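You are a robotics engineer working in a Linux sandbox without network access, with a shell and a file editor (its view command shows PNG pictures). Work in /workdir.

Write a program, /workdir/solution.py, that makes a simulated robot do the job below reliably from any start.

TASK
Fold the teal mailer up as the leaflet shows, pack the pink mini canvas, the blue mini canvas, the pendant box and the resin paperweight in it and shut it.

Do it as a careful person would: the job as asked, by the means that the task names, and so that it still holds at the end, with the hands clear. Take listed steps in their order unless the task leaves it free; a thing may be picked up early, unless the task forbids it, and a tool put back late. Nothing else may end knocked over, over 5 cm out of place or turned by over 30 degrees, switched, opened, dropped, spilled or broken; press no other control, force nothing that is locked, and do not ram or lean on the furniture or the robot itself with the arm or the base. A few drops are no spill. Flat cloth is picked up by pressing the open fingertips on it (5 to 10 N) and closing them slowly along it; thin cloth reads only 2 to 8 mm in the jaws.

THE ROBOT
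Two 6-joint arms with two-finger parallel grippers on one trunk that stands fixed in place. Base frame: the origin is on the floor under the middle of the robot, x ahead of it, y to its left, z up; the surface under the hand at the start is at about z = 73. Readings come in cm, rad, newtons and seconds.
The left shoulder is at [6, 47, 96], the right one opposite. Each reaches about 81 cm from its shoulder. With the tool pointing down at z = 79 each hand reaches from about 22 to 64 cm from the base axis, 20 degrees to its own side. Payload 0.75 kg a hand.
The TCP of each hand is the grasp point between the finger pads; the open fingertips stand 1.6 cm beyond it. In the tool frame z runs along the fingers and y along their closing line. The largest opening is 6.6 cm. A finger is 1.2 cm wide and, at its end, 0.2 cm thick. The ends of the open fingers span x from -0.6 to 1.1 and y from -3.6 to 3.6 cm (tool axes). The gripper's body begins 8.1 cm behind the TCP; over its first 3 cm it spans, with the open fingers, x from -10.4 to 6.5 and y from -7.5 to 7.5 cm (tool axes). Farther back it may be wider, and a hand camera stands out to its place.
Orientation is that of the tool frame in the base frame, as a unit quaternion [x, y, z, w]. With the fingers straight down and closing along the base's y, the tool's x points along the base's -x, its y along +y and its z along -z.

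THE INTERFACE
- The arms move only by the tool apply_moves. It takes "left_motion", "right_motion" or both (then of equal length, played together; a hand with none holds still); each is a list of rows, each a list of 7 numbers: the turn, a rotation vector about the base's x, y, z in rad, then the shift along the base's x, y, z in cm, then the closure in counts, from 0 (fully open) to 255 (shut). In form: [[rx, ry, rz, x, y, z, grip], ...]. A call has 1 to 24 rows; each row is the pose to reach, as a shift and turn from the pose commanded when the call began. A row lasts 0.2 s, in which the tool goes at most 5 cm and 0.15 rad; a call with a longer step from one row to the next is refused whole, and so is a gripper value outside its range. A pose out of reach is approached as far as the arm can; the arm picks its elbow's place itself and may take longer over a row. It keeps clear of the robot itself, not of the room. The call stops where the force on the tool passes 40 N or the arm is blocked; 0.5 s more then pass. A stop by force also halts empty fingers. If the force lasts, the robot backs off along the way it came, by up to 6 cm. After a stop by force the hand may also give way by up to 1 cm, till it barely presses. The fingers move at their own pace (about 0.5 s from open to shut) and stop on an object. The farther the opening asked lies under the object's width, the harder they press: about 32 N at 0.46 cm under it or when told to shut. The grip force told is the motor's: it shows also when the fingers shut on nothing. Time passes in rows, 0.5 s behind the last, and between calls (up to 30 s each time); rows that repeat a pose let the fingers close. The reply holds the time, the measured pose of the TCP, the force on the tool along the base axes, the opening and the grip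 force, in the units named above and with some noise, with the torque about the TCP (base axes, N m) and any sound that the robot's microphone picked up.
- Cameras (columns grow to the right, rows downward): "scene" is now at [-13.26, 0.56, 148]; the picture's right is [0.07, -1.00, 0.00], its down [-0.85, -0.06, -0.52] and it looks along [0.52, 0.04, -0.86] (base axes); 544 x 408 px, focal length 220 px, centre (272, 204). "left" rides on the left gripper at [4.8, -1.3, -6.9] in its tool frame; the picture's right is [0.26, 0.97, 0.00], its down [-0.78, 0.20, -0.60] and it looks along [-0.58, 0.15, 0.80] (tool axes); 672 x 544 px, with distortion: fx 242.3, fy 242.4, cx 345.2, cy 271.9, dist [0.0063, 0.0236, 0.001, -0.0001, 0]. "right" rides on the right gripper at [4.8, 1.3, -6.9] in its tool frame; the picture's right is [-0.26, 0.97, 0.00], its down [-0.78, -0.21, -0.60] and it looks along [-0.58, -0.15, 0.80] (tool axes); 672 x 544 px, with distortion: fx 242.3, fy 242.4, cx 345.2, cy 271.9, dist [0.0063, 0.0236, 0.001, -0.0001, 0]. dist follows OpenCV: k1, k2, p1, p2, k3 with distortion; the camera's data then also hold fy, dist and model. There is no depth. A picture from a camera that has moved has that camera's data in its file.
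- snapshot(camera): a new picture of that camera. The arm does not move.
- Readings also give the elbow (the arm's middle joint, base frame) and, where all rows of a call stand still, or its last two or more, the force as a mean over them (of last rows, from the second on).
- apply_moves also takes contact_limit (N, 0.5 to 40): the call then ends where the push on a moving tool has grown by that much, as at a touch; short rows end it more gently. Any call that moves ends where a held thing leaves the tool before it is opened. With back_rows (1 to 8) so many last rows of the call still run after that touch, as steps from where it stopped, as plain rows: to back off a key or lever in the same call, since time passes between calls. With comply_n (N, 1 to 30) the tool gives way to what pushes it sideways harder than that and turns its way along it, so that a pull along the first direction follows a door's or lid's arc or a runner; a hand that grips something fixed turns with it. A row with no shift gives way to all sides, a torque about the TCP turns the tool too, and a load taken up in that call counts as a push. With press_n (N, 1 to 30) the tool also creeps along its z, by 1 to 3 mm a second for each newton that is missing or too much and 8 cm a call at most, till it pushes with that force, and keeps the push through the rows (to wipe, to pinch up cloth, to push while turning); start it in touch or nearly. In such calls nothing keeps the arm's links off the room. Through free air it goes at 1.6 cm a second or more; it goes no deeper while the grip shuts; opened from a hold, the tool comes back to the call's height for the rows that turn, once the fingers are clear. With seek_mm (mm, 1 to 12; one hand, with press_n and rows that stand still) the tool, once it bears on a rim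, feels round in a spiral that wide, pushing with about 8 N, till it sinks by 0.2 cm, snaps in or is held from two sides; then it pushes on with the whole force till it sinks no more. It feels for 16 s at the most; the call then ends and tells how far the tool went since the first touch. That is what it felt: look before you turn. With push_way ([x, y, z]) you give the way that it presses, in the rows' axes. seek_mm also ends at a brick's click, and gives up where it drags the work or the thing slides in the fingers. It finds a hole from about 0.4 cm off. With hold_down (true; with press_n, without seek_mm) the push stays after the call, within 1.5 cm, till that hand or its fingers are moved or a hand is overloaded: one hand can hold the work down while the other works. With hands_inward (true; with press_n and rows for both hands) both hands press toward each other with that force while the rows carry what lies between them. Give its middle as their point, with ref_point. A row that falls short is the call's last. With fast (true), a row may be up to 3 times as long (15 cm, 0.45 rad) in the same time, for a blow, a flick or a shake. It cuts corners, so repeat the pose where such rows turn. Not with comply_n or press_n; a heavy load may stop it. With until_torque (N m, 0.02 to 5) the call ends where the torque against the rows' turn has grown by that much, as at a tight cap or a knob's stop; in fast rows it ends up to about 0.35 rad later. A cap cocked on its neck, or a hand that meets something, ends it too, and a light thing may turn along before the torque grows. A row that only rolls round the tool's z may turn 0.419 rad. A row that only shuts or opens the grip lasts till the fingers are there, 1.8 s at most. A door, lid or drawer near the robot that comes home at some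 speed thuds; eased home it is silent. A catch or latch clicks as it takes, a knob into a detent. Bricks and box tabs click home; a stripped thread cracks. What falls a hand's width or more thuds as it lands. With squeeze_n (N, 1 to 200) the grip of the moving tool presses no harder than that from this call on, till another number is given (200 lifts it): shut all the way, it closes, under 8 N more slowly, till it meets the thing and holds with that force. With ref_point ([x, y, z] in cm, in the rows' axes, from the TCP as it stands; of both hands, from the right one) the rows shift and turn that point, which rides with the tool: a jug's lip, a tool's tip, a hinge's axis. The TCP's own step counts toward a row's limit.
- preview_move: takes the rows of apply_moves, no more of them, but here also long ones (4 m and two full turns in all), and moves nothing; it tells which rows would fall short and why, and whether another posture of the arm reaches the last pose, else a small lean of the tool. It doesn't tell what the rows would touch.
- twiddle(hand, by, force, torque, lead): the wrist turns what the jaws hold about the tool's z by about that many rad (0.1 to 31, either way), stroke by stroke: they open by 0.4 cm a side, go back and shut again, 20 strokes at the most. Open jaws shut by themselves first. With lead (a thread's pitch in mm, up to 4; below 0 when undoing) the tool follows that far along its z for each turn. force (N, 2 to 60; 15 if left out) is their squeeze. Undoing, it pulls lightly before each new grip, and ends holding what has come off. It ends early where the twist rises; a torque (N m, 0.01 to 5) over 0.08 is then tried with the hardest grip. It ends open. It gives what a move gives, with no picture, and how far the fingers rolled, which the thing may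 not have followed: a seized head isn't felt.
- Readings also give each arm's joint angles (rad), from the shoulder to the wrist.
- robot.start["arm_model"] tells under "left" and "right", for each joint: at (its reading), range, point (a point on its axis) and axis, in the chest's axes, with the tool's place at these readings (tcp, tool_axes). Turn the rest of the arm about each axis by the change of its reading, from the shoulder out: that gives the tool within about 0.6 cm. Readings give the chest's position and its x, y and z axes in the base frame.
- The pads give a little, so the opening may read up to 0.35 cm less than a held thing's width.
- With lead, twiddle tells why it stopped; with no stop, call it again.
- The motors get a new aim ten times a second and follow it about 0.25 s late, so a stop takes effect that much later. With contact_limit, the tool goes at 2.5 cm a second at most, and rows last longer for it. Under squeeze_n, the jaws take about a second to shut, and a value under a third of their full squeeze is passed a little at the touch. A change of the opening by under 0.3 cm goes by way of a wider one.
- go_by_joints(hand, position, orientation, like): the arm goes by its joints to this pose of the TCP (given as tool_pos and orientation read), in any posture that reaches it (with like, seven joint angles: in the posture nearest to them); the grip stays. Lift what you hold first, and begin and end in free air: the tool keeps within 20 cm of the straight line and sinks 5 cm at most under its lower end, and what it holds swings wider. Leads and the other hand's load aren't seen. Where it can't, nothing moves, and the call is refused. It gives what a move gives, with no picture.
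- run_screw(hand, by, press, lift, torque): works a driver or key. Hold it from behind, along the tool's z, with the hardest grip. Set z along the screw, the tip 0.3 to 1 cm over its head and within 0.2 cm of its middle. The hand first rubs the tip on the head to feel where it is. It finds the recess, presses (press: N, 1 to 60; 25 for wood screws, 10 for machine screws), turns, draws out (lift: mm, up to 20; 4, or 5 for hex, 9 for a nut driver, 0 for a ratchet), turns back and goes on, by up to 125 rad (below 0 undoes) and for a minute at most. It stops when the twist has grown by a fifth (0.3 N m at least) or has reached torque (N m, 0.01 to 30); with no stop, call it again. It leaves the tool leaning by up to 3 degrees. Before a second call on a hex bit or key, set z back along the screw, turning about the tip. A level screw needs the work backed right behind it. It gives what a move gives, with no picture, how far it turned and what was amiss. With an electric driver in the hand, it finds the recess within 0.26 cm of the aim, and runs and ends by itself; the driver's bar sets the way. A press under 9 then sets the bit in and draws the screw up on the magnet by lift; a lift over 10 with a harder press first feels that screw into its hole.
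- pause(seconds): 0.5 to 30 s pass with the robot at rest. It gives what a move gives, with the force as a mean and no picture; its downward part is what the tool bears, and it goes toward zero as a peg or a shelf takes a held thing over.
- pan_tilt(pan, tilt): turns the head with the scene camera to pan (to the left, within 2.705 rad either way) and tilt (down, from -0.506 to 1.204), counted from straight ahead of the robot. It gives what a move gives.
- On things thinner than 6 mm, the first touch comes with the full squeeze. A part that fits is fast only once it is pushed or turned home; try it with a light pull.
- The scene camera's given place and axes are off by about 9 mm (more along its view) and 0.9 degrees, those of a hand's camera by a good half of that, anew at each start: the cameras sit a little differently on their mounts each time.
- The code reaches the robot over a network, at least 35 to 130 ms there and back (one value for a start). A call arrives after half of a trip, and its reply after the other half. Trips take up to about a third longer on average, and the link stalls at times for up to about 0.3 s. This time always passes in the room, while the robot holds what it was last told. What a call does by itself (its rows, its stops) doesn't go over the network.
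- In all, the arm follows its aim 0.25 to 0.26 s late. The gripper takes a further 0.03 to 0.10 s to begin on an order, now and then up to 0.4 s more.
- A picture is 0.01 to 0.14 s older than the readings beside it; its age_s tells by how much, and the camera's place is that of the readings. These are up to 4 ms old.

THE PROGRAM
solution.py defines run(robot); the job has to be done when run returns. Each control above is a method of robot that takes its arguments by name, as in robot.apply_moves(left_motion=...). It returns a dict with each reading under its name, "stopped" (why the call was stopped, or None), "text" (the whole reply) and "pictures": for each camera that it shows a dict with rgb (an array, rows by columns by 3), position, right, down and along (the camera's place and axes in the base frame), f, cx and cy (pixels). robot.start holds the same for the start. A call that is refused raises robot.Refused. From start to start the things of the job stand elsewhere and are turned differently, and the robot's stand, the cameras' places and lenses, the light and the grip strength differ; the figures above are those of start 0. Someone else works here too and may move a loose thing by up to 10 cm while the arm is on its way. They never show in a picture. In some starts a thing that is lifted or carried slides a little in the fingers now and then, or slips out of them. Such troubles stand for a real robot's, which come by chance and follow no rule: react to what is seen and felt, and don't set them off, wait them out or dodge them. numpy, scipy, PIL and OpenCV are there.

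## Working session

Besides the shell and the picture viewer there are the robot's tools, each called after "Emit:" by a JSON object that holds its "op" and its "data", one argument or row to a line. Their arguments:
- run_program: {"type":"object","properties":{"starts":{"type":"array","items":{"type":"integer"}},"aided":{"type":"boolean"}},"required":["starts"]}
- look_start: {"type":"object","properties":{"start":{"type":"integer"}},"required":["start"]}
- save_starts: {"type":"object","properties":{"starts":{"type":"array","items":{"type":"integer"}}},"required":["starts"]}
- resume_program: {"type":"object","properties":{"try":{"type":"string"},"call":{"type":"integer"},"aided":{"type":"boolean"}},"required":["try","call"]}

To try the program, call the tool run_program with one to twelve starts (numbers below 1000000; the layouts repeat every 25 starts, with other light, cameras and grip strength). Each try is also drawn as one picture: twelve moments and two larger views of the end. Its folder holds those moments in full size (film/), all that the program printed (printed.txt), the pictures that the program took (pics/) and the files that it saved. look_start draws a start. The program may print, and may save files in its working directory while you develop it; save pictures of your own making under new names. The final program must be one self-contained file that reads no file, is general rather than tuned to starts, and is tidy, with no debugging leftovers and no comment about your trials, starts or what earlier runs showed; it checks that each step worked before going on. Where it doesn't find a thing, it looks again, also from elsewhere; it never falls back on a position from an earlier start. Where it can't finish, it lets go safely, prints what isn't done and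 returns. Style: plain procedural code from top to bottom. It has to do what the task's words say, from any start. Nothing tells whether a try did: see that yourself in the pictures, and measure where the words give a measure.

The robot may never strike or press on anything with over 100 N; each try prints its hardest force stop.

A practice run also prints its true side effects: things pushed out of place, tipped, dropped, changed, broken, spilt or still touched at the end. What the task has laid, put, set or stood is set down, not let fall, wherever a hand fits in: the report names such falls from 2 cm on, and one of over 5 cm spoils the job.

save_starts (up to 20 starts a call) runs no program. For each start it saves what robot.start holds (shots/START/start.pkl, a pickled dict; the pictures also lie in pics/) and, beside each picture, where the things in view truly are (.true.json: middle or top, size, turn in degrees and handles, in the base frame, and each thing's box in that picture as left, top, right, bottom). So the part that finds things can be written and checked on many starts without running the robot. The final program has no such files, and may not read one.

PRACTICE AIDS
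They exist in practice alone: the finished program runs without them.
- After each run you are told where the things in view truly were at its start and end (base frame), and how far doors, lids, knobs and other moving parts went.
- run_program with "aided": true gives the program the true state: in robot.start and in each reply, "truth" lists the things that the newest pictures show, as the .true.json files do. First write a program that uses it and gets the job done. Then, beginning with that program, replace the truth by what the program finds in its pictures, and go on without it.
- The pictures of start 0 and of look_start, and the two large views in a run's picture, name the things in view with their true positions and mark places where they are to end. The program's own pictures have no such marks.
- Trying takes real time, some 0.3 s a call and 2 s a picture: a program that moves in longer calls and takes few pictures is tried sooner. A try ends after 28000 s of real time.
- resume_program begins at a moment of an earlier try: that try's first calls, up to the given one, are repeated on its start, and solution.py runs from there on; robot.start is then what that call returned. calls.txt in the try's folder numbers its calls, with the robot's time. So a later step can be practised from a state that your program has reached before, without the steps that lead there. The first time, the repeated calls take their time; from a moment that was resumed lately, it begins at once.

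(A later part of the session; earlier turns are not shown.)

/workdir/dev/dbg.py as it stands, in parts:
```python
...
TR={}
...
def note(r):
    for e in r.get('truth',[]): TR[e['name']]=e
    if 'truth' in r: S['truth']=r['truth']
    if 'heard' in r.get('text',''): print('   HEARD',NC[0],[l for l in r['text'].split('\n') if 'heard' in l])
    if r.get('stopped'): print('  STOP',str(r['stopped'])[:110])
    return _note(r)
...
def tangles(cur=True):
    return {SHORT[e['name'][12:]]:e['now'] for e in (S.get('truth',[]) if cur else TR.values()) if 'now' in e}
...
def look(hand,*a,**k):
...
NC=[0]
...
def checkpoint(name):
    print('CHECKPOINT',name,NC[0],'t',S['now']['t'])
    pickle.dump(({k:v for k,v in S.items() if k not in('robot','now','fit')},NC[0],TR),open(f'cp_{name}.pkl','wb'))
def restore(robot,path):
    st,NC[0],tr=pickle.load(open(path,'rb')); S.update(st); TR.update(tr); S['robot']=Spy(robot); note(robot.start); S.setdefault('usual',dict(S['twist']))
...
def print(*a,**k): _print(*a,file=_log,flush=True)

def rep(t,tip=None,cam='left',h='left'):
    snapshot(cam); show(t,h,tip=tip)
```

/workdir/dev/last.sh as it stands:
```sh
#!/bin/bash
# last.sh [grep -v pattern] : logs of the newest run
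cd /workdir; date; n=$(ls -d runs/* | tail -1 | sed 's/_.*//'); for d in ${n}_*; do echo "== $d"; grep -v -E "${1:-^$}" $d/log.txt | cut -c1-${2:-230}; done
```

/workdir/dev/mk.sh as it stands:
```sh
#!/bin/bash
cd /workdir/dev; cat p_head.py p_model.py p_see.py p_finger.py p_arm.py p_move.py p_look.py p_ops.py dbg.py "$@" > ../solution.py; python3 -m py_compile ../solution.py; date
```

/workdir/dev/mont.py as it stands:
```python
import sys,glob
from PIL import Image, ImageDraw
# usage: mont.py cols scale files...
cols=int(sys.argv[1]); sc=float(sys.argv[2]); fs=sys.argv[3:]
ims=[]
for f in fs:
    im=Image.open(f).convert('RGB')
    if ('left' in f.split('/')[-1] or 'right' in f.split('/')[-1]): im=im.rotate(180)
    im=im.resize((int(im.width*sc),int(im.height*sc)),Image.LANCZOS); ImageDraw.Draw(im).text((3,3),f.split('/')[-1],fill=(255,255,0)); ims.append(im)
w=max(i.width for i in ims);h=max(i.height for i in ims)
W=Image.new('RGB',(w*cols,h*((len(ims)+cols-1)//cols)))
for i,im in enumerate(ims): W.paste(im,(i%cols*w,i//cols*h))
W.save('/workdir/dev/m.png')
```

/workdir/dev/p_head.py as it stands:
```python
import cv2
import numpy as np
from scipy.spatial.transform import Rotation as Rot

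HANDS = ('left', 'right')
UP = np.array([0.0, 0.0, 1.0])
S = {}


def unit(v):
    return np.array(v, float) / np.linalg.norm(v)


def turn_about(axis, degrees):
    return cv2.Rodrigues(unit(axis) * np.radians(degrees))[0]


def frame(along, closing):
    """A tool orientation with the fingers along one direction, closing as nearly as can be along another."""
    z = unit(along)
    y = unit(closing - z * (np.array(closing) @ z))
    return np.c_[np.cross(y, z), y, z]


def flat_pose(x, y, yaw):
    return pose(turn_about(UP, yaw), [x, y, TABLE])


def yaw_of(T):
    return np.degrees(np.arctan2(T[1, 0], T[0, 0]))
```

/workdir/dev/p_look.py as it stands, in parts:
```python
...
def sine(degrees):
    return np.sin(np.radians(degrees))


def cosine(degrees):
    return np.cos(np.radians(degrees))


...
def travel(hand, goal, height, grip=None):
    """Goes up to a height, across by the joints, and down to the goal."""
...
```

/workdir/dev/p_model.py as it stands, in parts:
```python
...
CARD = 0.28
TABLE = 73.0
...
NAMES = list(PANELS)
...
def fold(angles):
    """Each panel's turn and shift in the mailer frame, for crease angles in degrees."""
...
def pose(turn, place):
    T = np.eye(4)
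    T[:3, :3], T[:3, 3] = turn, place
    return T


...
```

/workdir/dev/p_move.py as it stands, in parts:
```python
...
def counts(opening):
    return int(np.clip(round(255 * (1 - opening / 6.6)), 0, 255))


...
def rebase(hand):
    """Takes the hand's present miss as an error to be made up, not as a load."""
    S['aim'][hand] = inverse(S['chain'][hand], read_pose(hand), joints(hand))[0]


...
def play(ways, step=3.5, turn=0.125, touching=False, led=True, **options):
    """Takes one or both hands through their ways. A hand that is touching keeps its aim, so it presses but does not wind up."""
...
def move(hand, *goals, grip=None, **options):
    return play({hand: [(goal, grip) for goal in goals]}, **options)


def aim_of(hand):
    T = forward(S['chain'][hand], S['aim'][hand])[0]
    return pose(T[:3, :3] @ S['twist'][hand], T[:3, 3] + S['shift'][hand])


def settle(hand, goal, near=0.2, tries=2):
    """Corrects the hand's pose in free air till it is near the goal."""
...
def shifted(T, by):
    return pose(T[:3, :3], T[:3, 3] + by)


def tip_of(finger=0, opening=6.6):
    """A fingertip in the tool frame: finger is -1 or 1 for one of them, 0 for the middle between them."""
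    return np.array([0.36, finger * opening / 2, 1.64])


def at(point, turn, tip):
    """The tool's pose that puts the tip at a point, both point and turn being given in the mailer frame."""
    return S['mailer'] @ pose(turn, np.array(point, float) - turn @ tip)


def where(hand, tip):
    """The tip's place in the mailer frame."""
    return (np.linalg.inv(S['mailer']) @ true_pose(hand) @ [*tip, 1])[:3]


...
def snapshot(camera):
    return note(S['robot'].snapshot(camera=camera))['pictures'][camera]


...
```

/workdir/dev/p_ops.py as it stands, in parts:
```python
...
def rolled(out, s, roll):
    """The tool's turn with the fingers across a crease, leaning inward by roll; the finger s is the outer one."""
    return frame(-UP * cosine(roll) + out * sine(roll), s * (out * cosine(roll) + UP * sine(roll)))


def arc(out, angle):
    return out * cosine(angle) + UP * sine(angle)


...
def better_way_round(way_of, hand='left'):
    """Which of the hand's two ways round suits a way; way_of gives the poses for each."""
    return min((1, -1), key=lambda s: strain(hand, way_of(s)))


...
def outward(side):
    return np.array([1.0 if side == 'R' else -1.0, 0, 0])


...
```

```bash
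cd /workdir/dev; cat p_see.py; sed -n 1,29p p_finger.py; cat v.py
```

```text
# ---------------------------------------------------------------- finding the mailer
def silhouette_miss(pic, cam, angles):
    """How many of a grid of pixels gainsay this shape of the mailer."""
    if 'grid' not in channels(pic):
        h, w = pic['teal'].shape
        step = 2 if w < 600 else 6
        v, u = np.mgrid[2:h:step, 2:w:step].reshape(2, -1)
        pale = (pic['light'] > 0.4) & ~pic['is_teal']
        pic['grid'] = rays_of(pic, np.eye(4), np.c_[u, v].astype(float)), pic['is_teal'][v, u], pale[v, u]
    rays, teal, pale = pic['grid']
    hit = cast(fold(angles), cam[:3, 3], rays @ cam[:3, :3].T) >= 0
    return int(np.sum(hit & pale) + np.sum(~hit & teal))


def search_mailer(pic, angles, xs, ys, yaws):
    """The poses on a grid at which the mailer covers most teal in a picture of the scene camera, best first."""
    cam, shape = camera_of(channels(pic)), fold(angles)
    score = cv2.GaussianBlur(pic['is_teal'] - 1.0 * ((pic['light'] > 0.4) & ~pic['is_teal']), (0, 0), 1.2).astype(np.float32)
    row, col = np.mgrid[8:900:32, 12:960:32].reshape(2, -1)
    k = CHART[row, col]
    flat = np.c_[col / 20 - 24, row / 20 - 14, 0 * row][k >= 0]
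    points = np.einsum('ijk,ik->ij', shape[0][k[k >= 0]], flat) + shape[1][k[k >= 0]]
    places = np.array([(x, y, TABLE) for x in xs for y in ys])
    found = []
    for yaw in yaws:
        total = sample(score, project(pic, cam, places[:, None] + points @ turn_about(UP, yaw).T)).mean(1)
        found.append((total.max(), flat_pose(*places[total.argmax(), :2], yaw)))
    return [T for _, T in sorted(found, key=lambda f: -f[0])]


def level(T):
    return flat_pose(T[0, 3], T[1, 3], yaw_of(T))


def mailer_in_scene(pic, angles, near=None):
    """The mailer's pose in a picture of the scene camera, or None."""
    if near is None:
        grid = np.arange(20, 64, 1.5), np.arange(-14, 60, 1.5), np.arange(-180, 180, 6)
    else:
        span = np.arange(-15, 15.1, 1.25)
        grid = near[0, 3] + span, near[1, 3] + span, yaw_of(near) + np.arange(-60, 61, 6)
    fits = []
    for T in search_mailer(pic, angles, *grid)[:4]:
        cam, _, matched, total = fit_view(pic, np.linalg.inv(T) @ camera_of(pic), angles, {}, [0.004, 0.004, 0.1, 2, 2, 0.6], (6, 4, 3, 3))
        fits.append((matched, total, level(camera_of(pic) @ np.linalg.inv(cam))))
    matched, total, T = max(fits, key=lambda f: f[0])
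    return T if matched > 0.3 * total and matched > 40 else None


def fit_hand_view(pic, cam, angles, loose, wide):
    """Fits the mailer to a hand camera's picture, and tries other angles for the loose creases."""
    slack = [0.02 * wide, 0.02 * wide, 0.05 * wide, 1.2 * wide, 1.2 * wide, 0.5 * wide]
    reaches = (40, 28, 18, 12, 8, 5, 3, 3) if wide > 1 else (20, 12, 8, 5, 3, 3)
    best = fit_view(pic, cam, angles, {n: min(d, 8) for n, d in loose.items()}, slack, reaches)
    tried = {**dict.fromkeys(loose, 0.0), **best[1]}
    for name, doubt in loose.items():
        if doubt > 8:
            options = [a for a in angles.get(name, 0.0) + np.arange(-doubt, doubt + 1, 6.0) if a > -6] + [tried[name]]
            tried[name] = min(options, key=lambda a: silhouette_miss(pic, best[0], {**tried, name: a}))
    if any(tried[name] != best[1].get(name) for name in loose):
        other = fit_view(pic, best[0], tried, {n: min(d, 8) for n, d in loose.items()}, slack, reaches[-5:])
        best = min(best, other, key=lambda f: silhouette_miss(pic, f[0], f[1]))
    return best
# ---------------------------------------------------------------- where the hand camera sits on the hand
# Two straight edges of a shut finger in the tool frame (a point at the tip, and the slopes dx/dz and dy/dz) and the tip's own edge.
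FINGER = [0.844, 0.195, 1.64, -0.208, -0.416, -0.127, -0.007, 0.35, -0.095]


def finger_edges(opening, shape=FINGER):
    """Short pieces (start, end) along the fingers' outlines, each with a point inside the finger."""
    x1, y1, z1, dx1, dy1, x0, y0, dx0, dy0 = shape
    pieces = []
    for s in (-1, 1):
        def at(x, y, z):
            return [x, s * (opening / 2 + y), z]
        for d in np.linspace(0.35, 4.0, 16):
            inside = at(0.25, 0.1 * d, z1 - d)
            pieces.append([at(x1 - dx1 * e, y1 - dy1 * e, z1 - e) for e in (d, d + 0.1)] + [inside])
            pieces.append([at(x0 - dx0 * e, y0 - dy0 * e, z1 - e) for e in (d, d + 0.1)] + [inside])
        for f in np.linspace(0.25, 0.7, 8):
            pieces.append([at(x0 + (x1 - x0) * e, 0.0, z1) for e in (f, f + 0.05)] + [at(0.25, 0.2, z1 - 1)])
    return np.array(pieces)


def finger_steps(pic, mount, pieces, reach):
    """Where the dark fingers end along the normals of the pieces: pixels, normals, and whether it is clear there."""
    a, b, inside = project(pic, mount, pieces).transpose(1, 0, 2)
    normal = (b - a)[:, ::-1] * (1, -1) / np.linalg.norm(b - a, axis=1)[:, None]
    normal *= np.sign(np.sum(normal * (a - inside), 1))[:, None]
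    offs = np.arange(-reach - 3, reach + 4.0)
    top = sample(channels(pic)['white'].max(2), a[:, None] + offs[None, :, None] * normal[:, None])
    mid = np.arange(3, len(offs) - 3)
from u import *
exec(open('/workdir/dev/p_head.py').read())
exec(open('/workdir/dev/p_model.py').read())
exec(open('/workdir/dev/p_see.py').read())
def draw(pic,cam,ang,sc=1.0,allp=False):
    im=cv2.resize(pic['rgb'],None,fx=sc,fy=sc,interpolation=cv2.INTER_CUBIC)
    rim,uv,n=outline_in(pic,cam,ang); off,f=find_edges(channels(pic),uv,n,3)
    if allp:
        sh=fold(ang); P,al,face=rim_points(sh,cam[:3,3],RIM)
        for u in project(pic,cam,P): 
            if abs(u).max()<2000: cv2.circle(im,tuple(((u+.5)*sc).astype(int)),1,(80,80,255),-1)
    for u,o,ok in zip(uv,off,f): cv2.circle(im,tuple(((u+.5)*sc).astype(int)),1,(255,255,0) if ok and abs(o)<1.3 else (255,0,0),-1)
    return im
def mpose(c,yaw): return pose(Rot.from_euler('z',yaw,degrees=True).as_matrix(),[c[0],c[1],73.0])
def tile(ims,cols,f='/workdir/dev/m.png'):
    w=max(i.shape[1] for i in ims);h=max(i.shape[0] for i in ims); W=np.zeros((h*((len(ims)+cols-1)//cols),w*cols,3),np.uint8)
    for k,i in enumerate(ims): W[k//cols*h:k//cols*h+i.shape[0],k%cols*w:k%cols*w+i.shape[1]]=i
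    Image.fromarray(W).save(f)
exec(open('/workdir/dev/p_finger.py').read())
exec(open('/workdir/dev/p_arm.py').read())
def scat(x,y,c=None,title='',size=(320,300),line=False):
    im=np.full((size[1],size[0],3),255,np.uint8); x=np.array(x,float); y=np.array(y,float)
    def rng(a): lo,hi=min(a.min(),0),max(a.max(),0); m=(hi-lo)*.08+1e-6; return lo-m,hi+m
    (x0,x1),(y0,y1)=rng(x),rng(y); P=lambda a,b:(int((a-x0)/(x1-x0)*size[0]),int((y1-b)/(y1-y0)*size[1]))
    cv2.line(im,P(x0,0),P(x1,0),(160,160,160)); cv2.line(im,P(0,y0),P(0,y1),(160,160,160))
    for i in range(len(x)):
        col={-1:(0,0,255),0:(0,160,0),1:(255,0,0)}[0 if c is None else int(c[i])]; cv2.circle(im,P(x[i],y[i]),2,col,-1)
        if line and i: cv2.line(im,P(x[i-1],y[i-1]),P(x[i],y[i]),(200,200,200))
    cv2.putText(im,f'{title} x[{x.min():.2f},{x.max():.2f}] y[{y.min():.2f},{y.max():.2f}]',(2,12),0,0.42,(0,0,0)); im[:,-1]=0; im[-1]=0
    return im
```

```bash
cd /workdir/dev; cat > k3.py <<'E'
CHEAT=True
def pitched(out, lean, pitch=30):
    return rolled(out, int(out[0]), lean) @ turn_about([0, 1, 0], pitch)
def corner(finger=0, opening=6.6):
    return np.array([-0.2, finger * opening / 2, 1.64])
def on_wing(side, s, back, gap=0.0, slant=25):
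    turns, shifts = fold({'back': back})
    k, out = NAMES.index('wing' + side), outward(side)
    away = out * cosine(slant) + np.array([0, sine(slant), 0])
    return at(turns[k] @ (np.array([8.8 * out[0], 18.3, 0]) + gap * away) + shifts[k], turns[k] @ frame(-away, s * UP), tip_of())
def hold_lid(side):
    a = S['angles']['back']
    s = better_way_round(lambda s: [on_wing(side, s, a, 9), on_wing(side, s, a), on_wing(side, s, 100)], 'right')
    travel('right', on_wing(side, s, a, 9), TABLE + 24, grip=0)
    settle('right', on_wing(side, s, a, 9))
    look('right', {'back': 6}, 2, mailer_moves=False)
    print('twist',np.degrees(Rot.from_matrix(S['twist']['right']).as_rotvec()),S['shift']['right'],s)
    a = S['angles']['back']
    move('right', on_wing(side, s, a, 7), on_wing(side, s, a))
    settle('right', on_wing(side, s, a))
    move('right', *[on_wing(side, s, a)] * 3, grip=255, squeeze_n=200, touching=True)
    S['held'] = np.linalg.inv(S['mailer']) @ aim_of('right'), a, S['mailer']
    lean_lid(83)
    rep('wing',cam='scene',h='right')
def lean_lid(to):
    grasp, start, M = S['held']
    turn = turn_about([1, 0, 0], to - start)
    crease = np.array([0, 5.9, CARD / 2])
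    move('right', shifted(M @ pose(turn, crease - turn @ crease) @ grasp, -0.8 * UP), touching=True, turn=0.06)
def both(t,tip=None):
    snapshot('right'); a=tangles(); snapshot('left'); a.update(tangles()); r=S['now']; m=TR['teal mailer']
    print(f"{NC[0]} {t} {where('left',corner() if tip is None else tip).round(1)} F{np.array(r['left_ft_force']).round(0)} R{np.array(r['right_ft_force']).round(0)} w{r['left_grip_width']:.2f} | {m['centre']} y{m['yaw']:.0f} t{m['tilt']:.0f}",' '.join(f'{k}={v:.1f}' for k,v in a.items() if k in('front','back','lid','outerR','topR','innerR','fearR','bearR')))
def close_side(side):
    out = outward(side); s = int(out[0])
    def tip_at(x, y, z, lean, pitch=30, w=0.0):
        return at(out * x + [0, y, z], pitched(out, lean, pitch), corner(-s, w)), counts(w)
    play({'left': [tip_at(24.5, 2, 3, -42), tip_at(23.5, 2, 1.6, -42)]})
    play({'left': [tip_at(18, 2, 1.8, -42), tip_at(14, 2, 3.0, -42), tip_at(11, 2.5, 4.6, -42), tip_at(9.9, 3, 4.8, -40)]}, step=1.5, touching=True); both('up')
    def round_b(d, r=2.0):
        p = np.array([9.82, 5.96]) + r * np.array([cosine(d), sine(d)]) + 0.25 * np.array([sine(d), -cosine(d)])
        return tip_at(p[0], 4, p[1], -35)
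    play({'left': [round_b(d) for d in (90, 110, 130)]}, step=1, touching=True); both('b130')
    play({'left': [round_b(d) for d in (150, 165)]}, step=1, touching=True); both('b165')
    def astride(t, lean, d=3.6):
        inner = out * 9.14 + UP * 5.96 + [0, 4.2, 0] - d * arc(out, t) + arc(out, 90 + t) * 0.2
        w = (9.9 - inner @ out) / cosine(lean) if lean < 0 else (out * 9.9 + UP * 5.96 - inner) @ arc(out, lean)
        return at(inner, pitched(out, lean), corner(-s, w)), counts(w)
    play({'left': [tip_at(7, 4.2, 7.4, -20, w=3), tip_at(5.8, 4.2, 7.5, -20, w=5.2), tip_at(5.8, 4.2, 7.5, -28, w=5.2)]}, step=0.7, turn=0.08, touching=True); both('over',corner(-s,5.2))
    checkpoint('held')
    for steps in (((-20,-28),(-20,-28),(-10,-20),(0,-12)),((10,-4),(20,4),(32,10),(44,14)),((56,14),(68,12),(78,8),(86,4),(88,2),(88,2))):
        ok = play({'left': [astride(*a) for a in steps]}, touching=True, squeeze_n=14, step=0.5, turn=0.06)
        both('%d' % steps[-1][0])
        if not ok: return
    checkpoint('astride')
    p=(np.linalg.inv(S['mailer'])@aim_of('left')@[*corner(),1])[:3]
    def low(z,pitch): return at([p[0],p[1],z],pitched(out,0,pitch),corner())
    move('left',*[aim_of('left')]*2,grip=counts(1.2),touching=True)
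    move('left',low(2.2,40),touching=True,step=0.5,turn=0.06); both('pitched')
    lean_lid(94); both('leaned'); checkpoint('leaned')
    for z,pitch in ((1.8,44),(1.3,46),(0.7,48),(0.1,48),(-0.5,48),(-1.1,48)):
        ok=move('left',low(z,pitch),low(z,pitch),touching=True,step=0.5,turn=0.06); both('low %s'%z)
        if not ok: break
    checkpoint('low')
    move('left',*[aim_of('left')]*3,grip=255,squeeze_n=10,touching=True); both('squeezed')
    move('left',*[aim_of('left')]*3,grip=counts(1.3),squeeze_n=10,touching=True); both('eased')
    move('left', low(2.2,40), touching=True)
    move('left', aim_of('left'), aim_of('left'), grip=counts(4), squeeze_n=200, touching=True)
    rebase('left'); both('open')
def run(robot):
    restore(robot,'/workdir/runs/065_start14/cp_station.pkl')
    hold_lid('L')
    checkpoint('anchored')
    close_side('R')
E
./mk.sh k3.py
```

```text
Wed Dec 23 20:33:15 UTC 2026
```

Emit:
{"op": "resume_program", "data": {
  "try": "065_start14",
  "call": 239,
  "aided": true
}}

```text
start 14: the program ran to its end; ended at 524 s after 54 calls; force stops 0; side effects: mailer left dust is still touched; mailer right inner is still touched; picture: runs/066_start14/film.png
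truly, at the start (base frame, cm): teal mailer middle [38.6, 31.0, 73.1], turned -27.0 degrees; pink mini canvas middle [28.1, -7.0, 74.9], turned -15.0 degrees; teal mailer inside top [38.8, 31.3, 73.3], turned -27.0 degrees; blue mini canvas middle [36.0, -9.1, 74.9], turned -22.0 degrees; pendant box middle [31.6, 3.4, 75.0], turned -25.0 degrees; resin paperweight middle [39.5, 1.3, 75.0], turned -19.0 degrees; order board middle [33.8, -2.6, 73.5], turned -19.0 degrees; teal mailer left outer wall middle [27.3, 36.8, 73.1], turned to -0.0 degrees (shut 90.0, open 0.0); teal mailer back wall middle [42.6, 38.8, 73.1], turned to -0.0 degrees (shut 90.0, open 0.0); teal mailer front wall middle [34.6, 23.2, 73.1], turned to 0.0 degrees (shut 90.0, open 0.0); teal mailer left wall top middle [24.4, 38.3, 73.1], turned to -0.0 degrees (shut 90.0, open 0.0); teal mailer left back ear middle [31.8, 44.2, 73.1], turned to 0.0 degrees (shut 90.0, open 0.0); teal mailer left front ear middle [23.9, 28.8, 73.1], turned to -0.0 degrees (shut 90.0, open 0.0); teal mailer left inner wall middle [21.6, 39.7, 73.1], turned to 0.0 degrees (shut 90.0, open 0.0); teal mailer right outer wall middle [50.0, 25.2, 73.1], turned to -0.0 degrees (shut 90.0, open 0.0); teal mailer lid middle [46.6, 46.5, 73.1], turned to -0.0 degrees (shut 90.0, open 0.0)
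truly, at the end (base frame, cm): teal mailer middle [41.4, 28.5, 73.1], turned 93.0 degrees; pink mini canvas middle [28.1, -7.0, 74.9], turned -15.0 degrees; teal mailer inside top [41.0, 28.5, 73.3], turned 93.0 degrees; blue mini canvas middle [36.0, -9.1, 74.9], turned -22.0 degrees; pendant box middle [31.6, 3.4, 75.0], turned -25.0 degrees; resin paperweight middle [39.5, 1.3, 75.0], turned -19.0 degrees; teal mailer left lid wing middle [35.9, 17.4, 84.8], turned to -2.0 degrees (shut 90.0, open 0.0); teal mailer right back ear middle [37.4, 37.8, 76.1], turned to 89.3 degrees (shut 90.0, open 0.0); teal mailer right inner wall middle [40.9, 36.6, 76.9], turned to 100.0 degrees (shut 90.0, open 0.0); teal mailer right outer wall middle [40.8, 38.4, 76.1], turned to 88.2 degrees (shut 90.0, open 0.0); teal mailer right wall top middle [40.8, 38.2, 79.2], turned to 52.8 degrees (shut 90.0, open 0.0); teal mailer right lid wing middle [34.8, 39.0, 84.8], turned to 0.2 degrees (shut 90.0, open 0.0); teal mailer back wall middle [35.3, 28.2, 76.1], turned to 86.2 degrees (shut 90.0, open 0.0); teal mailer lid middle [35.4, 28.2, 84.7], turned to 6.7 degrees (shut 90.0, open 0.0); teal mailer left wall top middle [42.2, 13.2, 75.9], turned to 0.5 degrees (shut 90.0, open 0.0); teal mailer left inner wall middle [42.4, 10.4, 77.3], turned to 0.3 degrees (shut 90.0, open 0.0)
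truly, parts that move: teal mailer left outer wall turns from 90 (shut) to 0 (open) degrees: -0 at the start, -0 to 33.2 on the way, 27.1 at the end; teal mailer back wall turns from 90 (shut) to 0 (open) degrees: -0 at the start, -0 to 86.2 on the way, 86.2 at the end; teal mailer front wall turns from 90 (shut) to 0 (open) degrees: 0 at the start, 0 to 88 on the way, 84.7 at the end; teal mailer left wall top turns from 90 (shut) to 0 (open) degrees: -0 at the start, -0 to 0.5 on the way, 0.5 at the end; teal mailer left back ear turns from 90 (shut) to 0 (open) degrees: 0 at the start, 0 to 75.7 on the way, 75.7 at the end; teal mailer left front ear turns from 90 (shut) to 0 (open) degrees: -0 at the start, -0 to 78.6 on the way, 78.6 at the end; teal mailer left inner wall turns from 90 (shut) to 0 (open) degrees: 0 at the start, 0 to 0.3 on the way, 0.3 at the end; teal mailer right outer wall turns from 90 (shut) to 0 (open) degrees: -0 at the start, -0 to 93.8 on the way, 88.2 at the end
```

```bash
/workdir/dev/last.sh '^$' 260
```

```text
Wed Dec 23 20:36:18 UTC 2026
== runs/066_start14
243 look0 r ok 142/290 err [-0.66  0.13] -0.8 back=72 0.1s
twist [-3.35 -2.99  2.92] [1.34 0.17 0.32] 1
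248 wing r [-8.6  7.6 12.1] F[ -9. -13.   7.] w0.2 | [40.9, 28.6, 73.5] y90 t2 bearL=76 fearL=79 outerL=27
CHECKPOINT anchored 248 t 494.2
252 up [10.3  2.9  4.7] F[12.  4. -8.] R[ -7. -10.   7.] w0.00 | [40.9, 28.4, 73.3] y91 t1 topR=1.2 bearR=89.9 outerR=90.4 innerR=1.3 fearR=90.0 lid=0.6 back=82.8
255 b130 [9.3 3.9 7.7] F[2. 7. 5.] R[ -6. -10.   8.] w0.00 | [41.3, 28.3, 73.3] y90 t1 innerR=7.1 topR=12.2 bearR=110.7 outerR=93.0 fearR=102.9 lid=1.2 back=81.4
258 b165 [8.4 4.  6.9] F[-8.  5.  8.] R[-5. -9.  6.] w0.00 | [41.3, 28.1, 73.1] y90 t0 topR=39.6 innerR=10.1 bearR=122.7 outerR=93.8 fearR=106.4 lid=1.2 back=81.4
261 over [5.9 4.1 7.4] F[ 2. -0.  5.] R[-5. -8.  7.] w5.21 | [41.3, 28.1, 73.1] y90 t0 bearR=97.2 topR=57.3 innerR=11.9 outerR=91.3 fearR=97.6 lid=1.2 back=81.4
CHECKPOINT held 261 t 503.7
264 0 [7.9 3.9 5.9] F[-9.  4.  5.] R[-4. -8.  6.] w4.52 | [41.3, 28.1, 73.3] y90 t1 bearR=92.8 topR=69.3 innerR=19.5 outerR=90.7 fearR=99.2 back=82.8 lid=1.1
267 44 [8.5 4.1 4.2] F[-8.  4.  7.] R[-3. -6.  6.] w4.06 | [41.3, 28.2, 73.3] y90 t2 bearR=89.5 innerR=73.4 topR=61.4 outerR=89.8 back=82.9 fearR=93.3 lid=1.2
270 88 [9.4 4.1 3. ] F[ 8. -4.  1.] R[-3. -5.  6.] w1.72 | [41.3, 28.2, 73.1] y90 t0 bearR=89.4 innerR=109.9 outerR=89.4 topR=55.7 fearR=89.6 back=81.2 lid=1.4
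CHECKPOINT astride 270 t 511.8
274 pitched [9.6 4.2 2.4] F[-10.   3.   9.] R[-1. -4.  5.] w1.29 | [41.3, 28.2, 73.2] y90 t0 bearR=89.7 innerR=117.8 outerR=90.1 topR=55.6 fearR=89.7 back=81.6 lid=1.1
277 leaned [9.7 4.1 2.4] F[-10.   4.   7.] R[-11. -18.   6.] w1.32 | [41.5, 28.4, 73.1] y92 t0 bearR=89.8 innerR=117.5 outerR=90.2 topR=55.8 fearR=89.9 back=84.9 lid=8.8
CHECKPOINT leaned 277 t 516.7
280 low 1.8 [9.7 4.1 2. ] F[-10.   4.   8.] R[ -9. -15.   7.] w1.25 | [41.5, 28.4, 73.1] y92 t0 bearR=90.0 innerR=119.9 outerR=90.4 topR=59.6 fearR=90.0 back=85.7 lid=7.8
  STOP stopped in row 1 (left hand): the held thing left the tool; the commanded pose is now the measured one
283 low 1.3 [9.7 4.1 2. ] F[ 3. -0.  0.] R[2. 3. 0.] w1.22 | [41.5, 28.4, 73.1] y92 t0 bearR=89.7 innerR=116.5 outerR=90.1 topR=58.9 fearR=89.7 back=85.9 lid=7.4
CHECKPOINT low 283 t 519.1
286 squeezed [9.9 4.1 2. ] F[-5.  1.  0.] R[ 2.  3. -0.] w0.86 | [41.5, 28.4, 73.1] y92 t0 bearR=90.0 innerR=119.7 outerR=90.4 topR=59.8 fearR=90.0 back=85.9 lid=7.2
289 eased [9.7 4.1 2. ] F[ 1. -1.  1.] R[ 2.  4. -1.] w1.29 | [41.5, 28.4, 73.2] y92 t0 bearR=89.6 innerR=115.5 outerR=90.0 topR=59.2 fearR=89.6 back=85.9 lid=7.0
293 open [9.4 4.3 2.1] F[ 9. -2. -6.] R[2. 3. 0.] w4.03 | [41.4, 28.5, 73.1] y93 t0 bearR=89.3 innerR=100.0 outerR=88.2 topR=52.9 back=86.2 lid=6.7
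```

```bash
cd /workdir/dev; cat > k4.py <<'E'
exec(open('/workdir/dev/k3.py').read().split('def run(')[0])
def run(robot):
    restore(robot,'/workdir/runs/066_start14/cp_leaned.pkl')
    out=outward('R')
    p=(np.linalg.inv(S['mailer'])@aim_of('left')@[*corner(),1])[:3]; print(p)
    def low(z,pitch): return at([p[0],p[1],z],pitched(out,0,pitch),corner())
    def still(g,n,rows=3,**k):
        S['grip']['left']=g
        note(S['robot'].apply_moves(left_motion=[[0,0,0,0,0,0,g]]*rows,squeeze_n=n,**k)); both('g%d n%d %s'%(g,n,k.get('press_n')))
    move('left',*[aim_of('left')]*2,grip=255,squeeze_n=4,touching=True); both('soft')
    for z,pitch in ((1.7,45),(1.0,47),(0.3,47)):
        ok=move('left',low(z,pitch),low(z,pitch),touching=True,step=0.5,turn=0.06); both('low %s'%z)
    checkpoint('low')
    still(255,4,10,press_n=20,push_way=[0,0,-1])
    still(counts(1.2),4,10,press_n=20,push_way=[0,0,-1])
    still(255,8,10,press_n=25,push_way=[0,0,-1])
    still(counts(1.3),4,10,press_n=25,push_way=[0,0,-1])
    still(255,8,10,press_n=25,push_way=[0,0,-1])
    snapshot('scene'); print(tangles())
    checkpoint('pressed')
E
./mk.sh k4.py
```

```text
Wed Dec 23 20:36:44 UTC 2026
```

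Emit:
{"op": "resume_program", "data": {
  "try": "066_start14",
  "call": 277,
  "aided": true
}}

```text
start 14: the program ran to its end; ended at 537 s after 28 calls; force stops 1, the hardest at 40 N; side effects: mailer left dust is still touched; mailer right side is still touched; mailer right roll is still touched; mailer right inner is still touched; picture: runs/067_start14/film.png
truly, at the start (base frame, cm): teal mailer middle [38.6, 31.0, 73.1], turned -27.0 degrees; pink mini canvas middle [28.1, -7.0, 74.9], turned -15.0 degrees; teal mailer inside top [38.8, 31.3, 73.3], turned -27.0 degrees; blue mini canvas middle [36.0, -9.1, 74.9], turned -22.0 degrees; pendant box middle [31.6, 3.4, 75.0], turned -25.0 degrees; resin paperweight middle [39.5, 1.3, 75.0], turned -19.0 degrees; order board middle [33.8, -2.6, 73.5], turned -19.0 degrees; teal mailer left outer wall middle [27.3, 36.8, 73.1], turned to -0.0 degrees (shut 90.0, open 0.0); teal mailer back wall middle [42.6, 38.8, 73.1], turned to -0.0 degrees (shut 90.0, open 0.0); teal mailer front wall middle [34.6, 23.2, 73.1], turned to 0.0 degrees (shut 90.0, open 0.0); teal mailer left wall top middle [24.4, 38.3, 73.1], turned to -0.0 degrees (shut 90.0, open 0.0); teal mailer left back ear middle [31.8, 44.2, 73.1], turned to 0.0 degrees (shut 90.0, open 0.0); teal mailer left front ear middle [23.9, 28.8, 73.1], turned to -0.0 degrees (shut 90.0, open 0.0); teal mailer left inner wall middle [21.6, 39.7, 73.1], turned to 0.0 degrees (shut 90.0, open 0.0); teal mailer right outer wall middle [50.0, 25.2, 73.1], turned to -0.0 degrees (shut 90.0, open 0.0); teal mailer lid middle [46.6, 46.5, 73.1], turned to -0.0 degrees (shut 90.0, open 0.0)
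truly, at the end (base frame, cm): teal mailer middle [42.4, 28.2, 73.2], turned 92.0 degrees; pink mini canvas middle [28.1, -7.0, 74.9], turned -15.0 degrees; teal mailer inside top [42.0, 28.2, 73.3], turned 92.0 degrees; blue mini canvas middle [36.0, -9.1, 74.9], turned -22.0 degrees; pendant box middle [31.6, 3.4, 75.0], turned -25.0 degrees; resin paperweight middle [39.5, 1.3, 75.0], turned -19.0 degrees; teal mailer right back ear middle [38.6, 37.6, 76.2], turned to 89.5 degrees (shut 90.0, open 0.0); teal mailer left lid wing middle [36.5, 17.1, 84.9], turned to -1.7 degrees (shut 90.0, open 0.0); teal mailer right outer wall middle [42.1, 38.0, 76.1], turned to 89.7 degrees (shut 90.0, open 0.0); teal mailer right inner wall middle [42.1, 37.2, 76.4], turned to 106.9 degrees (shut 90.0, open 0.0); teal mailer right wall top middle [42.1, 37.7, 79.1], turned to 69.8 degrees (shut 90.0, open 0.0); teal mailer right lid wing middle [35.8, 38.8, 84.8], turned to 0.2 degrees (shut 90.0, open 0.0); teal mailer back wall middle [36.3, 28.0, 76.1], turned to 84.7 degrees (shut 90.0, open 0.0); teal mailer lid middle [36.2, 28.0, 84.7], turned to 6.4 degrees (shut 90.0, open 0.0); teal mailer left wall top middle [42.9, 12.8, 76.0], turned to 0.4 degrees (shut 90.0, open 0.0); teal mailer left inner wall middle [43.0, 10.0, 77.4], turned to 0.3 degrees (shut 90.0, open 0.0)
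truly, parts that move: teal mailer left outer wall turns from 90 (shut) to 0 (open) degrees: -0 at the start, -0 to 27 on the way, 27 at the end; teal mailer back wall turns from 90 (shut) to 0 (open) degrees: -0 at the start, -0 to 86 on the way, 84.7 at the end; teal mailer front wall turns from 90 (shut) to 0 (open) degrees: 0 at the start, 0 to 84.7 on the way, 84.7 at the end; teal mailer left wall top turns from 90 (shut) to 0 (open) degrees: -0 at the start, -0 to 0.5 on the way, 0.4 at the end; teal mailer left back ear turns from 90 (shut) to 0 (open) degrees: 0 at the start, 0 to 75.7 on the way, 75.6 at the end; teal mailer left front ear turns from 90 (shut) to 0 (open) degrees: -0 at the start, -0 to 78.6 on the way, 78.6 at the end; teal mailer left inner wall turns from 90 (shut) to 0 (open) degrees: 0 at the start, 0 to 0.3 on the way, 0.3 at the end; teal mailer right outer wall turns from 90 (shut) to 0 (open) degrees: -0 at the start, -0 to 93.8 on the way, 89.7 at the end
```

```bash
/workdir/dev/last.sh '^$' 260
```

```text
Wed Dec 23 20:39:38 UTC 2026
== runs/067_start14
[9.42 4.2  2.2 ]
280 soft [9.7 4.1 2.4] F[-9.  4.  7.] R[-12. -17.   8.] w1.29 | [41.5, 28.4, 73.1] y92 t0 bearR=89.7 innerR=117.4 outerR=90.2 topR=55.8 fearR=89.9 back=85.1 lid=8.6
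283 low 1.7 [9.7 4.1 1.9] F[-15.   4.  12.] R[-10. -14.   7.] w1.19 | [41.5, 28.4, 73.2] y92 t0 bearR=89.7 innerR=114.2 outerR=90.1 topR=61.5 fearR=89.7 back=85.9 lid=7.4
286 low 1.0 [9.7 4.  1.9] F[-21.   6.  24.] R[ -7. -13.   6.] w1.19 | [41.6, 28.4, 73.2] y92 t0 bearR=89.7 innerR=107.5 outerR=90.2 topR=68.8 fearR=89.7 back=86.0 lid=7.0
  STOP stopped in row 3 (left hand): the force on the tool passed its limit at 40 N (the readings are from after the 
289 low 0.3 [9.6 3.7 1.9] F[-1.  1.  6.] R[2. 3. 1.] w1.19 | [41.9, 28.3, 73.2] y92 t0 bearR=89.7 innerR=107.4 outerR=90.2 topR=69.0 fearR=89.7 back=85.8 lid=6.6
CHECKPOINT low 289 t 522.5
292 g255 n4 20 [9.6 3.5 1.8] F[-15.   5.  25.] R[ 3.  2. -1.] w1.19 | [42.1, 28.3, 73.2] y92 t0 bearR=89.7 innerR=107.3 outerR=90.2 topR=69.1 fearR=89.7 back=85.5 lid=6.4
295 g209 n4 20 [9.6 3.3 1.7] F[-13.   3.  22.] R[2. 3. 0.] w1.19 | [42.2, 28.2, 73.2] y92 t0 bearR=89.6 innerR=106.9 outerR=89.9 topR=69.5 fearR=89.6 back=85.2 lid=6.4
298 g255 n8 25 [9.5 3.3 1.6] F[-12.   3.  30.] R[3. 3. 0.] w1.16 | [42.3, 28.2, 73.2] y92 t0 bearR=89.6 innerR=107.1 outerR=90.0 topR=69.4 fearR=89.6 back=85.1 lid=6.4
301 g205 n4 25 [9.5 3.1 1.6] F[-19.   4.  30.] R[ 3.  2. -0.] w1.39 | [42.3, 28.2, 73.2] y92 t0 bearR=89.7 innerR=107.2 outerR=90.1 topR=69.3 fearR=89.7 back=84.7 lid=6.4
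304 g255 n8 25 [9.5 3.  1.5] F[-12.   3.  31.] R[ 3.  1. -1.] w1.16 | [42.4, 28.2, 73.2] y92 t0 bearR=89.5 outerR=89.7 innerR=106.9 topR=69.8 fearR=89.5 back=84.7 lid=6.4
{'bearR': 89.5, 'wingL': -1.7, 'outerR': 89.7, 'innerR': 106.9, 'topR': 69.8, 'wingR': 0.2, 'back': 84.7, 'lid': 6.4, 'topL': 0.4, 'innerL': 0.3}
CHECKPOINT pressed 305 t 537.0
```

```bash
cd /workdir; for r in 062 063 064; do echo == $r; grep -E "^\{|g[0-9]+ n" runs/${r}_start14/log.txt | cut -c1-150; done; grep -E "low|88|squeezed" runs/061_start14/log.txt | cut -c1-220; cd dev; P=../runs/067_start14/pics; ls $P | tail -6; python3 mont.py 2 1.1 $(ls $P/*right.png | sed -n '1p;3p;9p') $(ls $P/*left.png | tail -1)
```

```text
== 062
310 g255 n5 l [9.6 4.  1.8] F[-7. -0. 30.] w0.9 | [45.9, 37.3, 73.2] y95 t1 back=82 bearL=75 bearR=90 fearL=78 front=82 innerR=118 outerR=90 topR=62
{'outerR': 90.3, 'innerR': 117.5, 'topR': 62.2, 'back': 82.4, 'front': 82.3}
312 g255 n5 l [9.6 4.  1.7] F[-10.  -0.  31.] w0.9 | [46.0, 37.3, 73.2] y95 t1 back=82 bearL=75 bearR=90 fearL=78 front=82 innerR=117 outerR=90 topR=6
{'outerR': 90.3, 'innerR': 117.1, 'topR': 62.6, 'back': 82.5, 'front': 82.3}
314 g255 n5 l [9.6 4.  1.8] F[ 3. -0.  3.] w0.9 | [46.0, 37.3, 73.3] y95 t1 back=82 bearL=75 bearR=90 fearL=78 front=82 innerR=117 outerR=90 topR=63 s
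{'outerR': 90.3, 'innerR': 116.8, 'topR': 62.9, 'back': 82.5, 'front': 82.4}
316 g209 n5 l [9.5 3.1 1.6] F[ 3. -1.  3.] w1.2 | [46.3, 37.4, 73.5] y95 t3 back=83 bearL=75 bearR=90 fearL=78 front=83 innerR=108 outerR=90 topR=69 s
{'outerR': 90.1, 'innerR': 108.2, 'topR': 69.1, 'back': 82.9, 'front': 82.9}
318 g255 n8 l [9.5 2.4 1.3] F[0. 0. 3.] w0.9 | [47.2, 37.3, 73.3] y96 t2 back=83 bearL=75 bearR=90 fearL=78 front=83 innerR=110 outerR=90 topR=70 stop
{'outerR': 90.0, 'innerR': 109.6, 'topR': 70.5, 'back': 83.0, 'front': 83.0}
320 g255 n20 l [9.5 1.7 1.1] F[-6. -1.  4.] w0.9 | [48.0, 37.3, 73.2] y96 t0 back=83 bearL=75 bearR=90 fearL=78 front=83 innerR=109 outerR=90 topR=71 
{'outerR': 90.0, 'innerR': 108.7, 'topR': 71.4, 'back': 83.1, 'front': 83.0}
322 g139 n200 l [9.5 1.7 1.1] F[ 2. -0.  2.] w3.0 | [48.0, 37.3, 73.1] y96 t0 back=83 bearL=75 bearR=90 fearL=78 front=83 innerR=109 outerR=90 topR=70
{'outerR': 89.8, 'innerR': 108.9, 'topR': 69.6, 'back': 83.0, 'front': 83.0}
== 063
{'topR': 69.6, 'innerR': 108.9, 'outerR': 89.8, 'back': 83.0, 'front': 83.0}
{'topR': 69.6, 'innerR': 108.9, 'outerR': 89.8, 'front': 83.0, 'back': 83.0}
{'topR': 69.6, 'outerR': 89.8, 'innerR': 108.8, 'front': 83.0, 'back': 83.0}
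{'topR': 69.8, 'outerR': 89.8, 'innerR': 108.6, 'front': 83.0, 'back': 83.0}
{'topR': 69.9, 'outerR': 89.8, 'innerR': 108.4, 'front': 83.0, 'back': 83.0}
{'topR': 70.1, 'outerR': 89.8, 'innerR': 108.2, 'front': 83.0, 'back': 83.0}
{'topR': 69.9, 'outerR': 89.7, 'innerR': 108.3, 'front': 83.0, 'back': 83.0}
{'topR': 69.7, 'innerR': 108.6, 'outerR': 89.8, 'back': 83.0, 'front': 83.0}
{'topR': 69.7, 'innerR': 108.6, 'outerR': 89.8, 'back': 83.0, 'front': 83.0}
== 064
{'front': 92.2, 'back': 76.4}
{'front': 84.2, 'back': 75.2}
{'topR': 45.0, 'innerR': 67.4, 'outerR': 52.6, 'back': 77.4, 'front': 84.1}
{'innerR': 74.6, 'topR': 39.7, 'outerR': 54.8, 'front': 83.8, 'back': 77.6}
{'innerR': 75.1, 'topR': 39.6, 'outerR': 54.6, 'front': 83.7, 'back': 78.1}
{'innerR': 77.5, 'topR': 37.5, 'outerR': 54.4, 'front': 83.7, 'back': 78.6}
{'innerR': 69.5, 'topR': 39.4, 'outerR': 54.3, 'back': 77.4, 'front': 83.7}
{'innerR': 69.5, 'topR': 39.4, 'outerR': 54.3, 'back': 77.4, 'front': 83.7}
292 look0 l ok 88/170 err [-0.56  0.22] -0.2 outerR=80(79) topR=62(62) innerR=4(4) 0.1s
298 88 l [10.4  4.3  3.7] F[11. -4.  7.] w2.6 | [45.5, 37.4, 73.1] y94 t0 back=77 bearL=75 bearR=89 fearL=78 front=81 innerR=106 outerR=89 topR=41
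300 low 2.0 l [9.3 4.3 3.3] F[-13.  -2.  20.] w2.3 | [45.5, 37.5, 73.1] y93 t0 back=78 bearL=75 bearR=89 fearL=78 front=81 innerR=110 outerR=89 topR=44
302 low 1.3 l [9.4 4.3 3.1] F[-16.  -1.  27.] w1.9 | [45.5, 37.5, 73.1] y93 t0 back=79 bearL=75 bearR=89 fearL=78 front=81 innerR=112 outerR=89 topR=49
304 low 0.7 l [9.5 4.2 2.1] F[-10.   0.  22.] w1.8 | [45.5, 37.5, 73.1] y93 t0 back=80 bearL=75 bearR=90 fearL=78 front=81 innerR=113 outerR=90 topR=54
306 low 0.1 l [9.7 4.  1.7] F[-4.  0. 26.] w1.4 | [45.5, 37.5, 73.1] y93 t0 back=81 bearL=75 bearR=90 fearL=78 front=82 innerR=114 outerR=90 topR=59
308 low -0.5 l [9.7 3.8 1.5] F[-18.  -1.  31.] w1.2 | [45.6, 37.4, 73.2] y94 t0 back=82 bearL=75 bearR=90 fearL=78 front=82 innerR=115 outerR=90 topR=60
310 low -1.1 l [9.6 3.7 1.5] F[-0. -0.  3.] w1.2 | [45.8, 37.4, 73.2] y95 t1 back=82 bearL=75 bearR=90 fearL=78 front=82 innerR=116 outerR=90 topR=61 stopped in row 1 (left hand): the held thing left the tool; the comman
313 squeezed l [9.6 4.  1.9] F[ 1. -1.  1.] w0.9 | [45.8, 37.3, 73.3] y95 t1 back=82 bearL=75 bearR=90 fearL=78 front=82 innerR=118 outerR=90 topR=62
316 open l [9.5 4.7 2.1] F[14.  0. -8.] w4.0 | [44.7, 38.0, 73.1] y92 t0 back=82 bearL=75 bearR=89 fearL=78 front=82 innerR=93 outerR=88 topR=58
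345_right.json
345_right.png
346_left.json
346_left.png
347_scene.json
347_scene.png
```

View /workdir/dev/m.png

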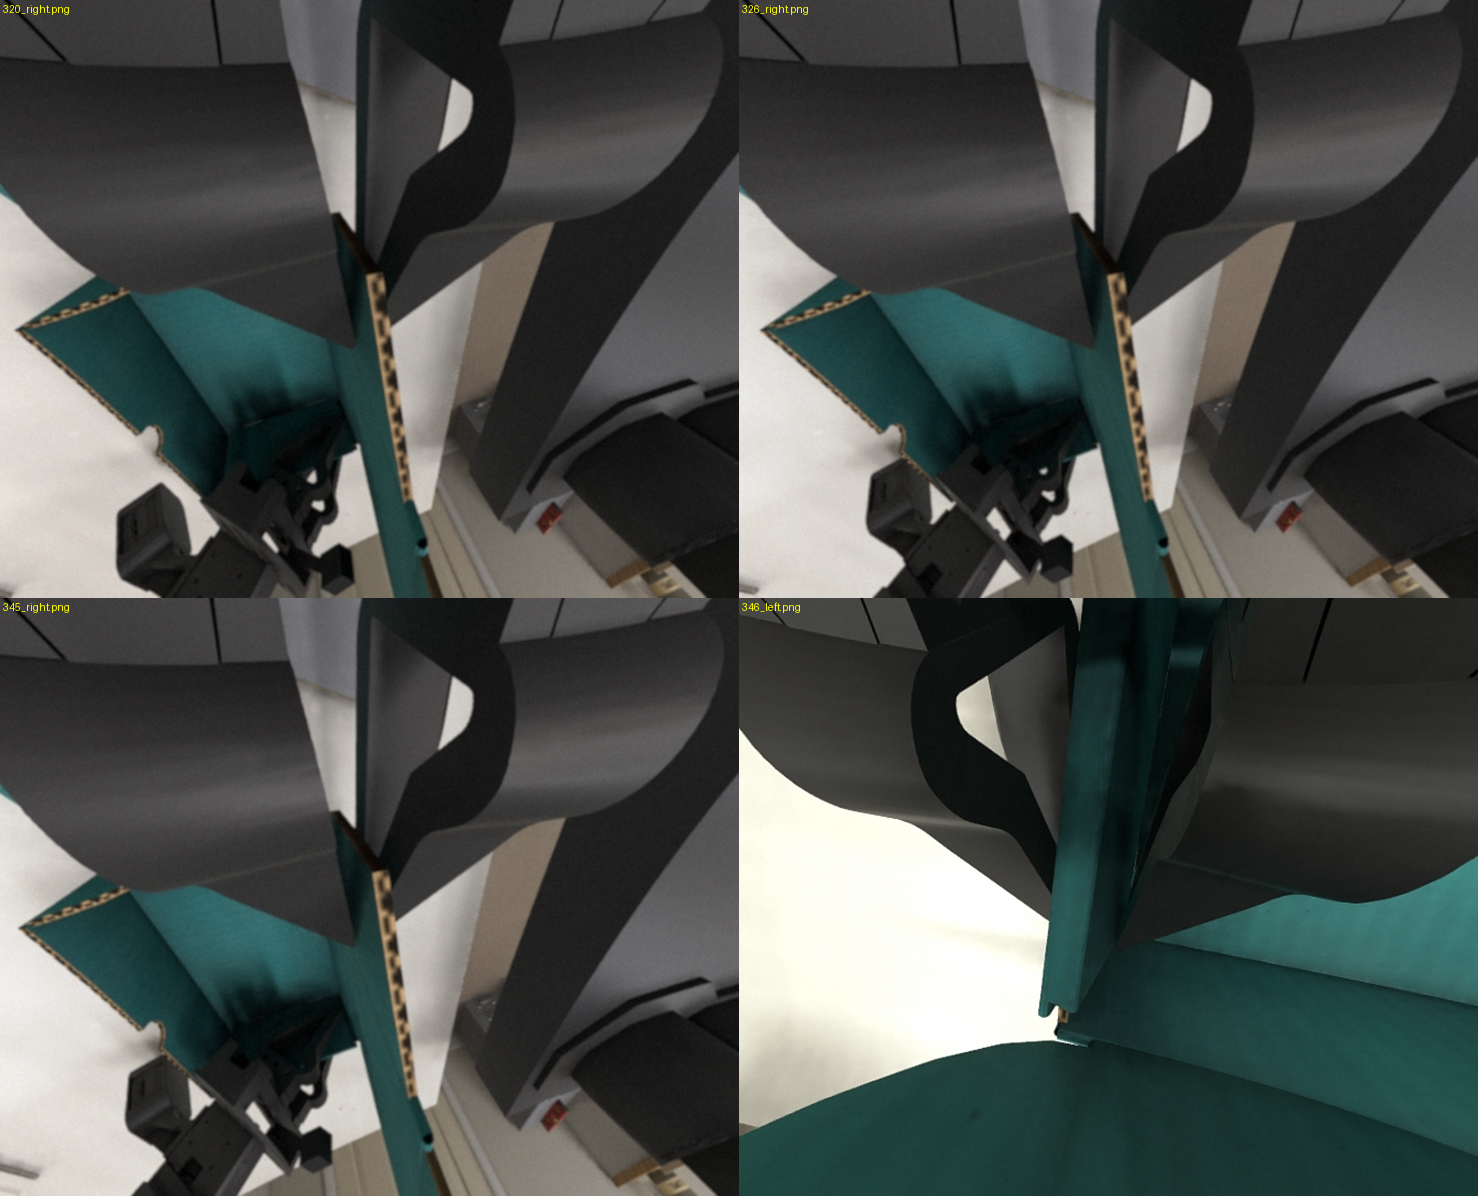

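```bash
cd /workdir/dev
cat > k4.py <<'E'
exec(open('/workdir/dev/k3.py').read().split('def run(')[0])
def run(robot):
    restore(robot,'/workdir/runs/066_start14/cp_leaned.pkl')
    out=outward('R')
    p=(np.linalg.inv(S['mailer'])@aim_of('left')@[*corner(),1])[:3]; print(p)
    def low(z,pitch): return at([p[0]+0.15,p[1],z],pitched(out,0,pitch),corner())
    def still(g,n,rows=3,**k):
        S['grip']['left']=g
        note(S['robot'].apply_moves(left_motion=[[0,0,0,0,0,0,g]]*rows,squeeze_n=n,**k)); both('g%d n%d %s'%(g,n,k.get('press_n')))
    move('left',*[aim_of('left')]*3,grip=255,squeeze_n=12,touching=True); both('firm')
    for z,pitch in ((1.7,45),(1.2,47),(0.8,47)):
        ok=move('left',low(z,pitch),low(z,pitch),touching=True,step=0.5,turn=0.06); both('low %s'%z)
    checkpoint('low')
    still(counts(1.05),12,4)
    still(255,12,4)
    still(255,12,10,press_n=20,push_way=[0,0,-1])
    still(counts(1.05),12,10,press_n=20,push_way=[0,0,-1])
    still(255,12,10,press_n=25,push_way=[0,0,-1])
    snapshot('scene'); print(tangles())
    checkpoint('pressed')
    still(counts(3),200,4)
E
./mk.sh k4.py
```

```text
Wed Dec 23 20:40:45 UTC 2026
```

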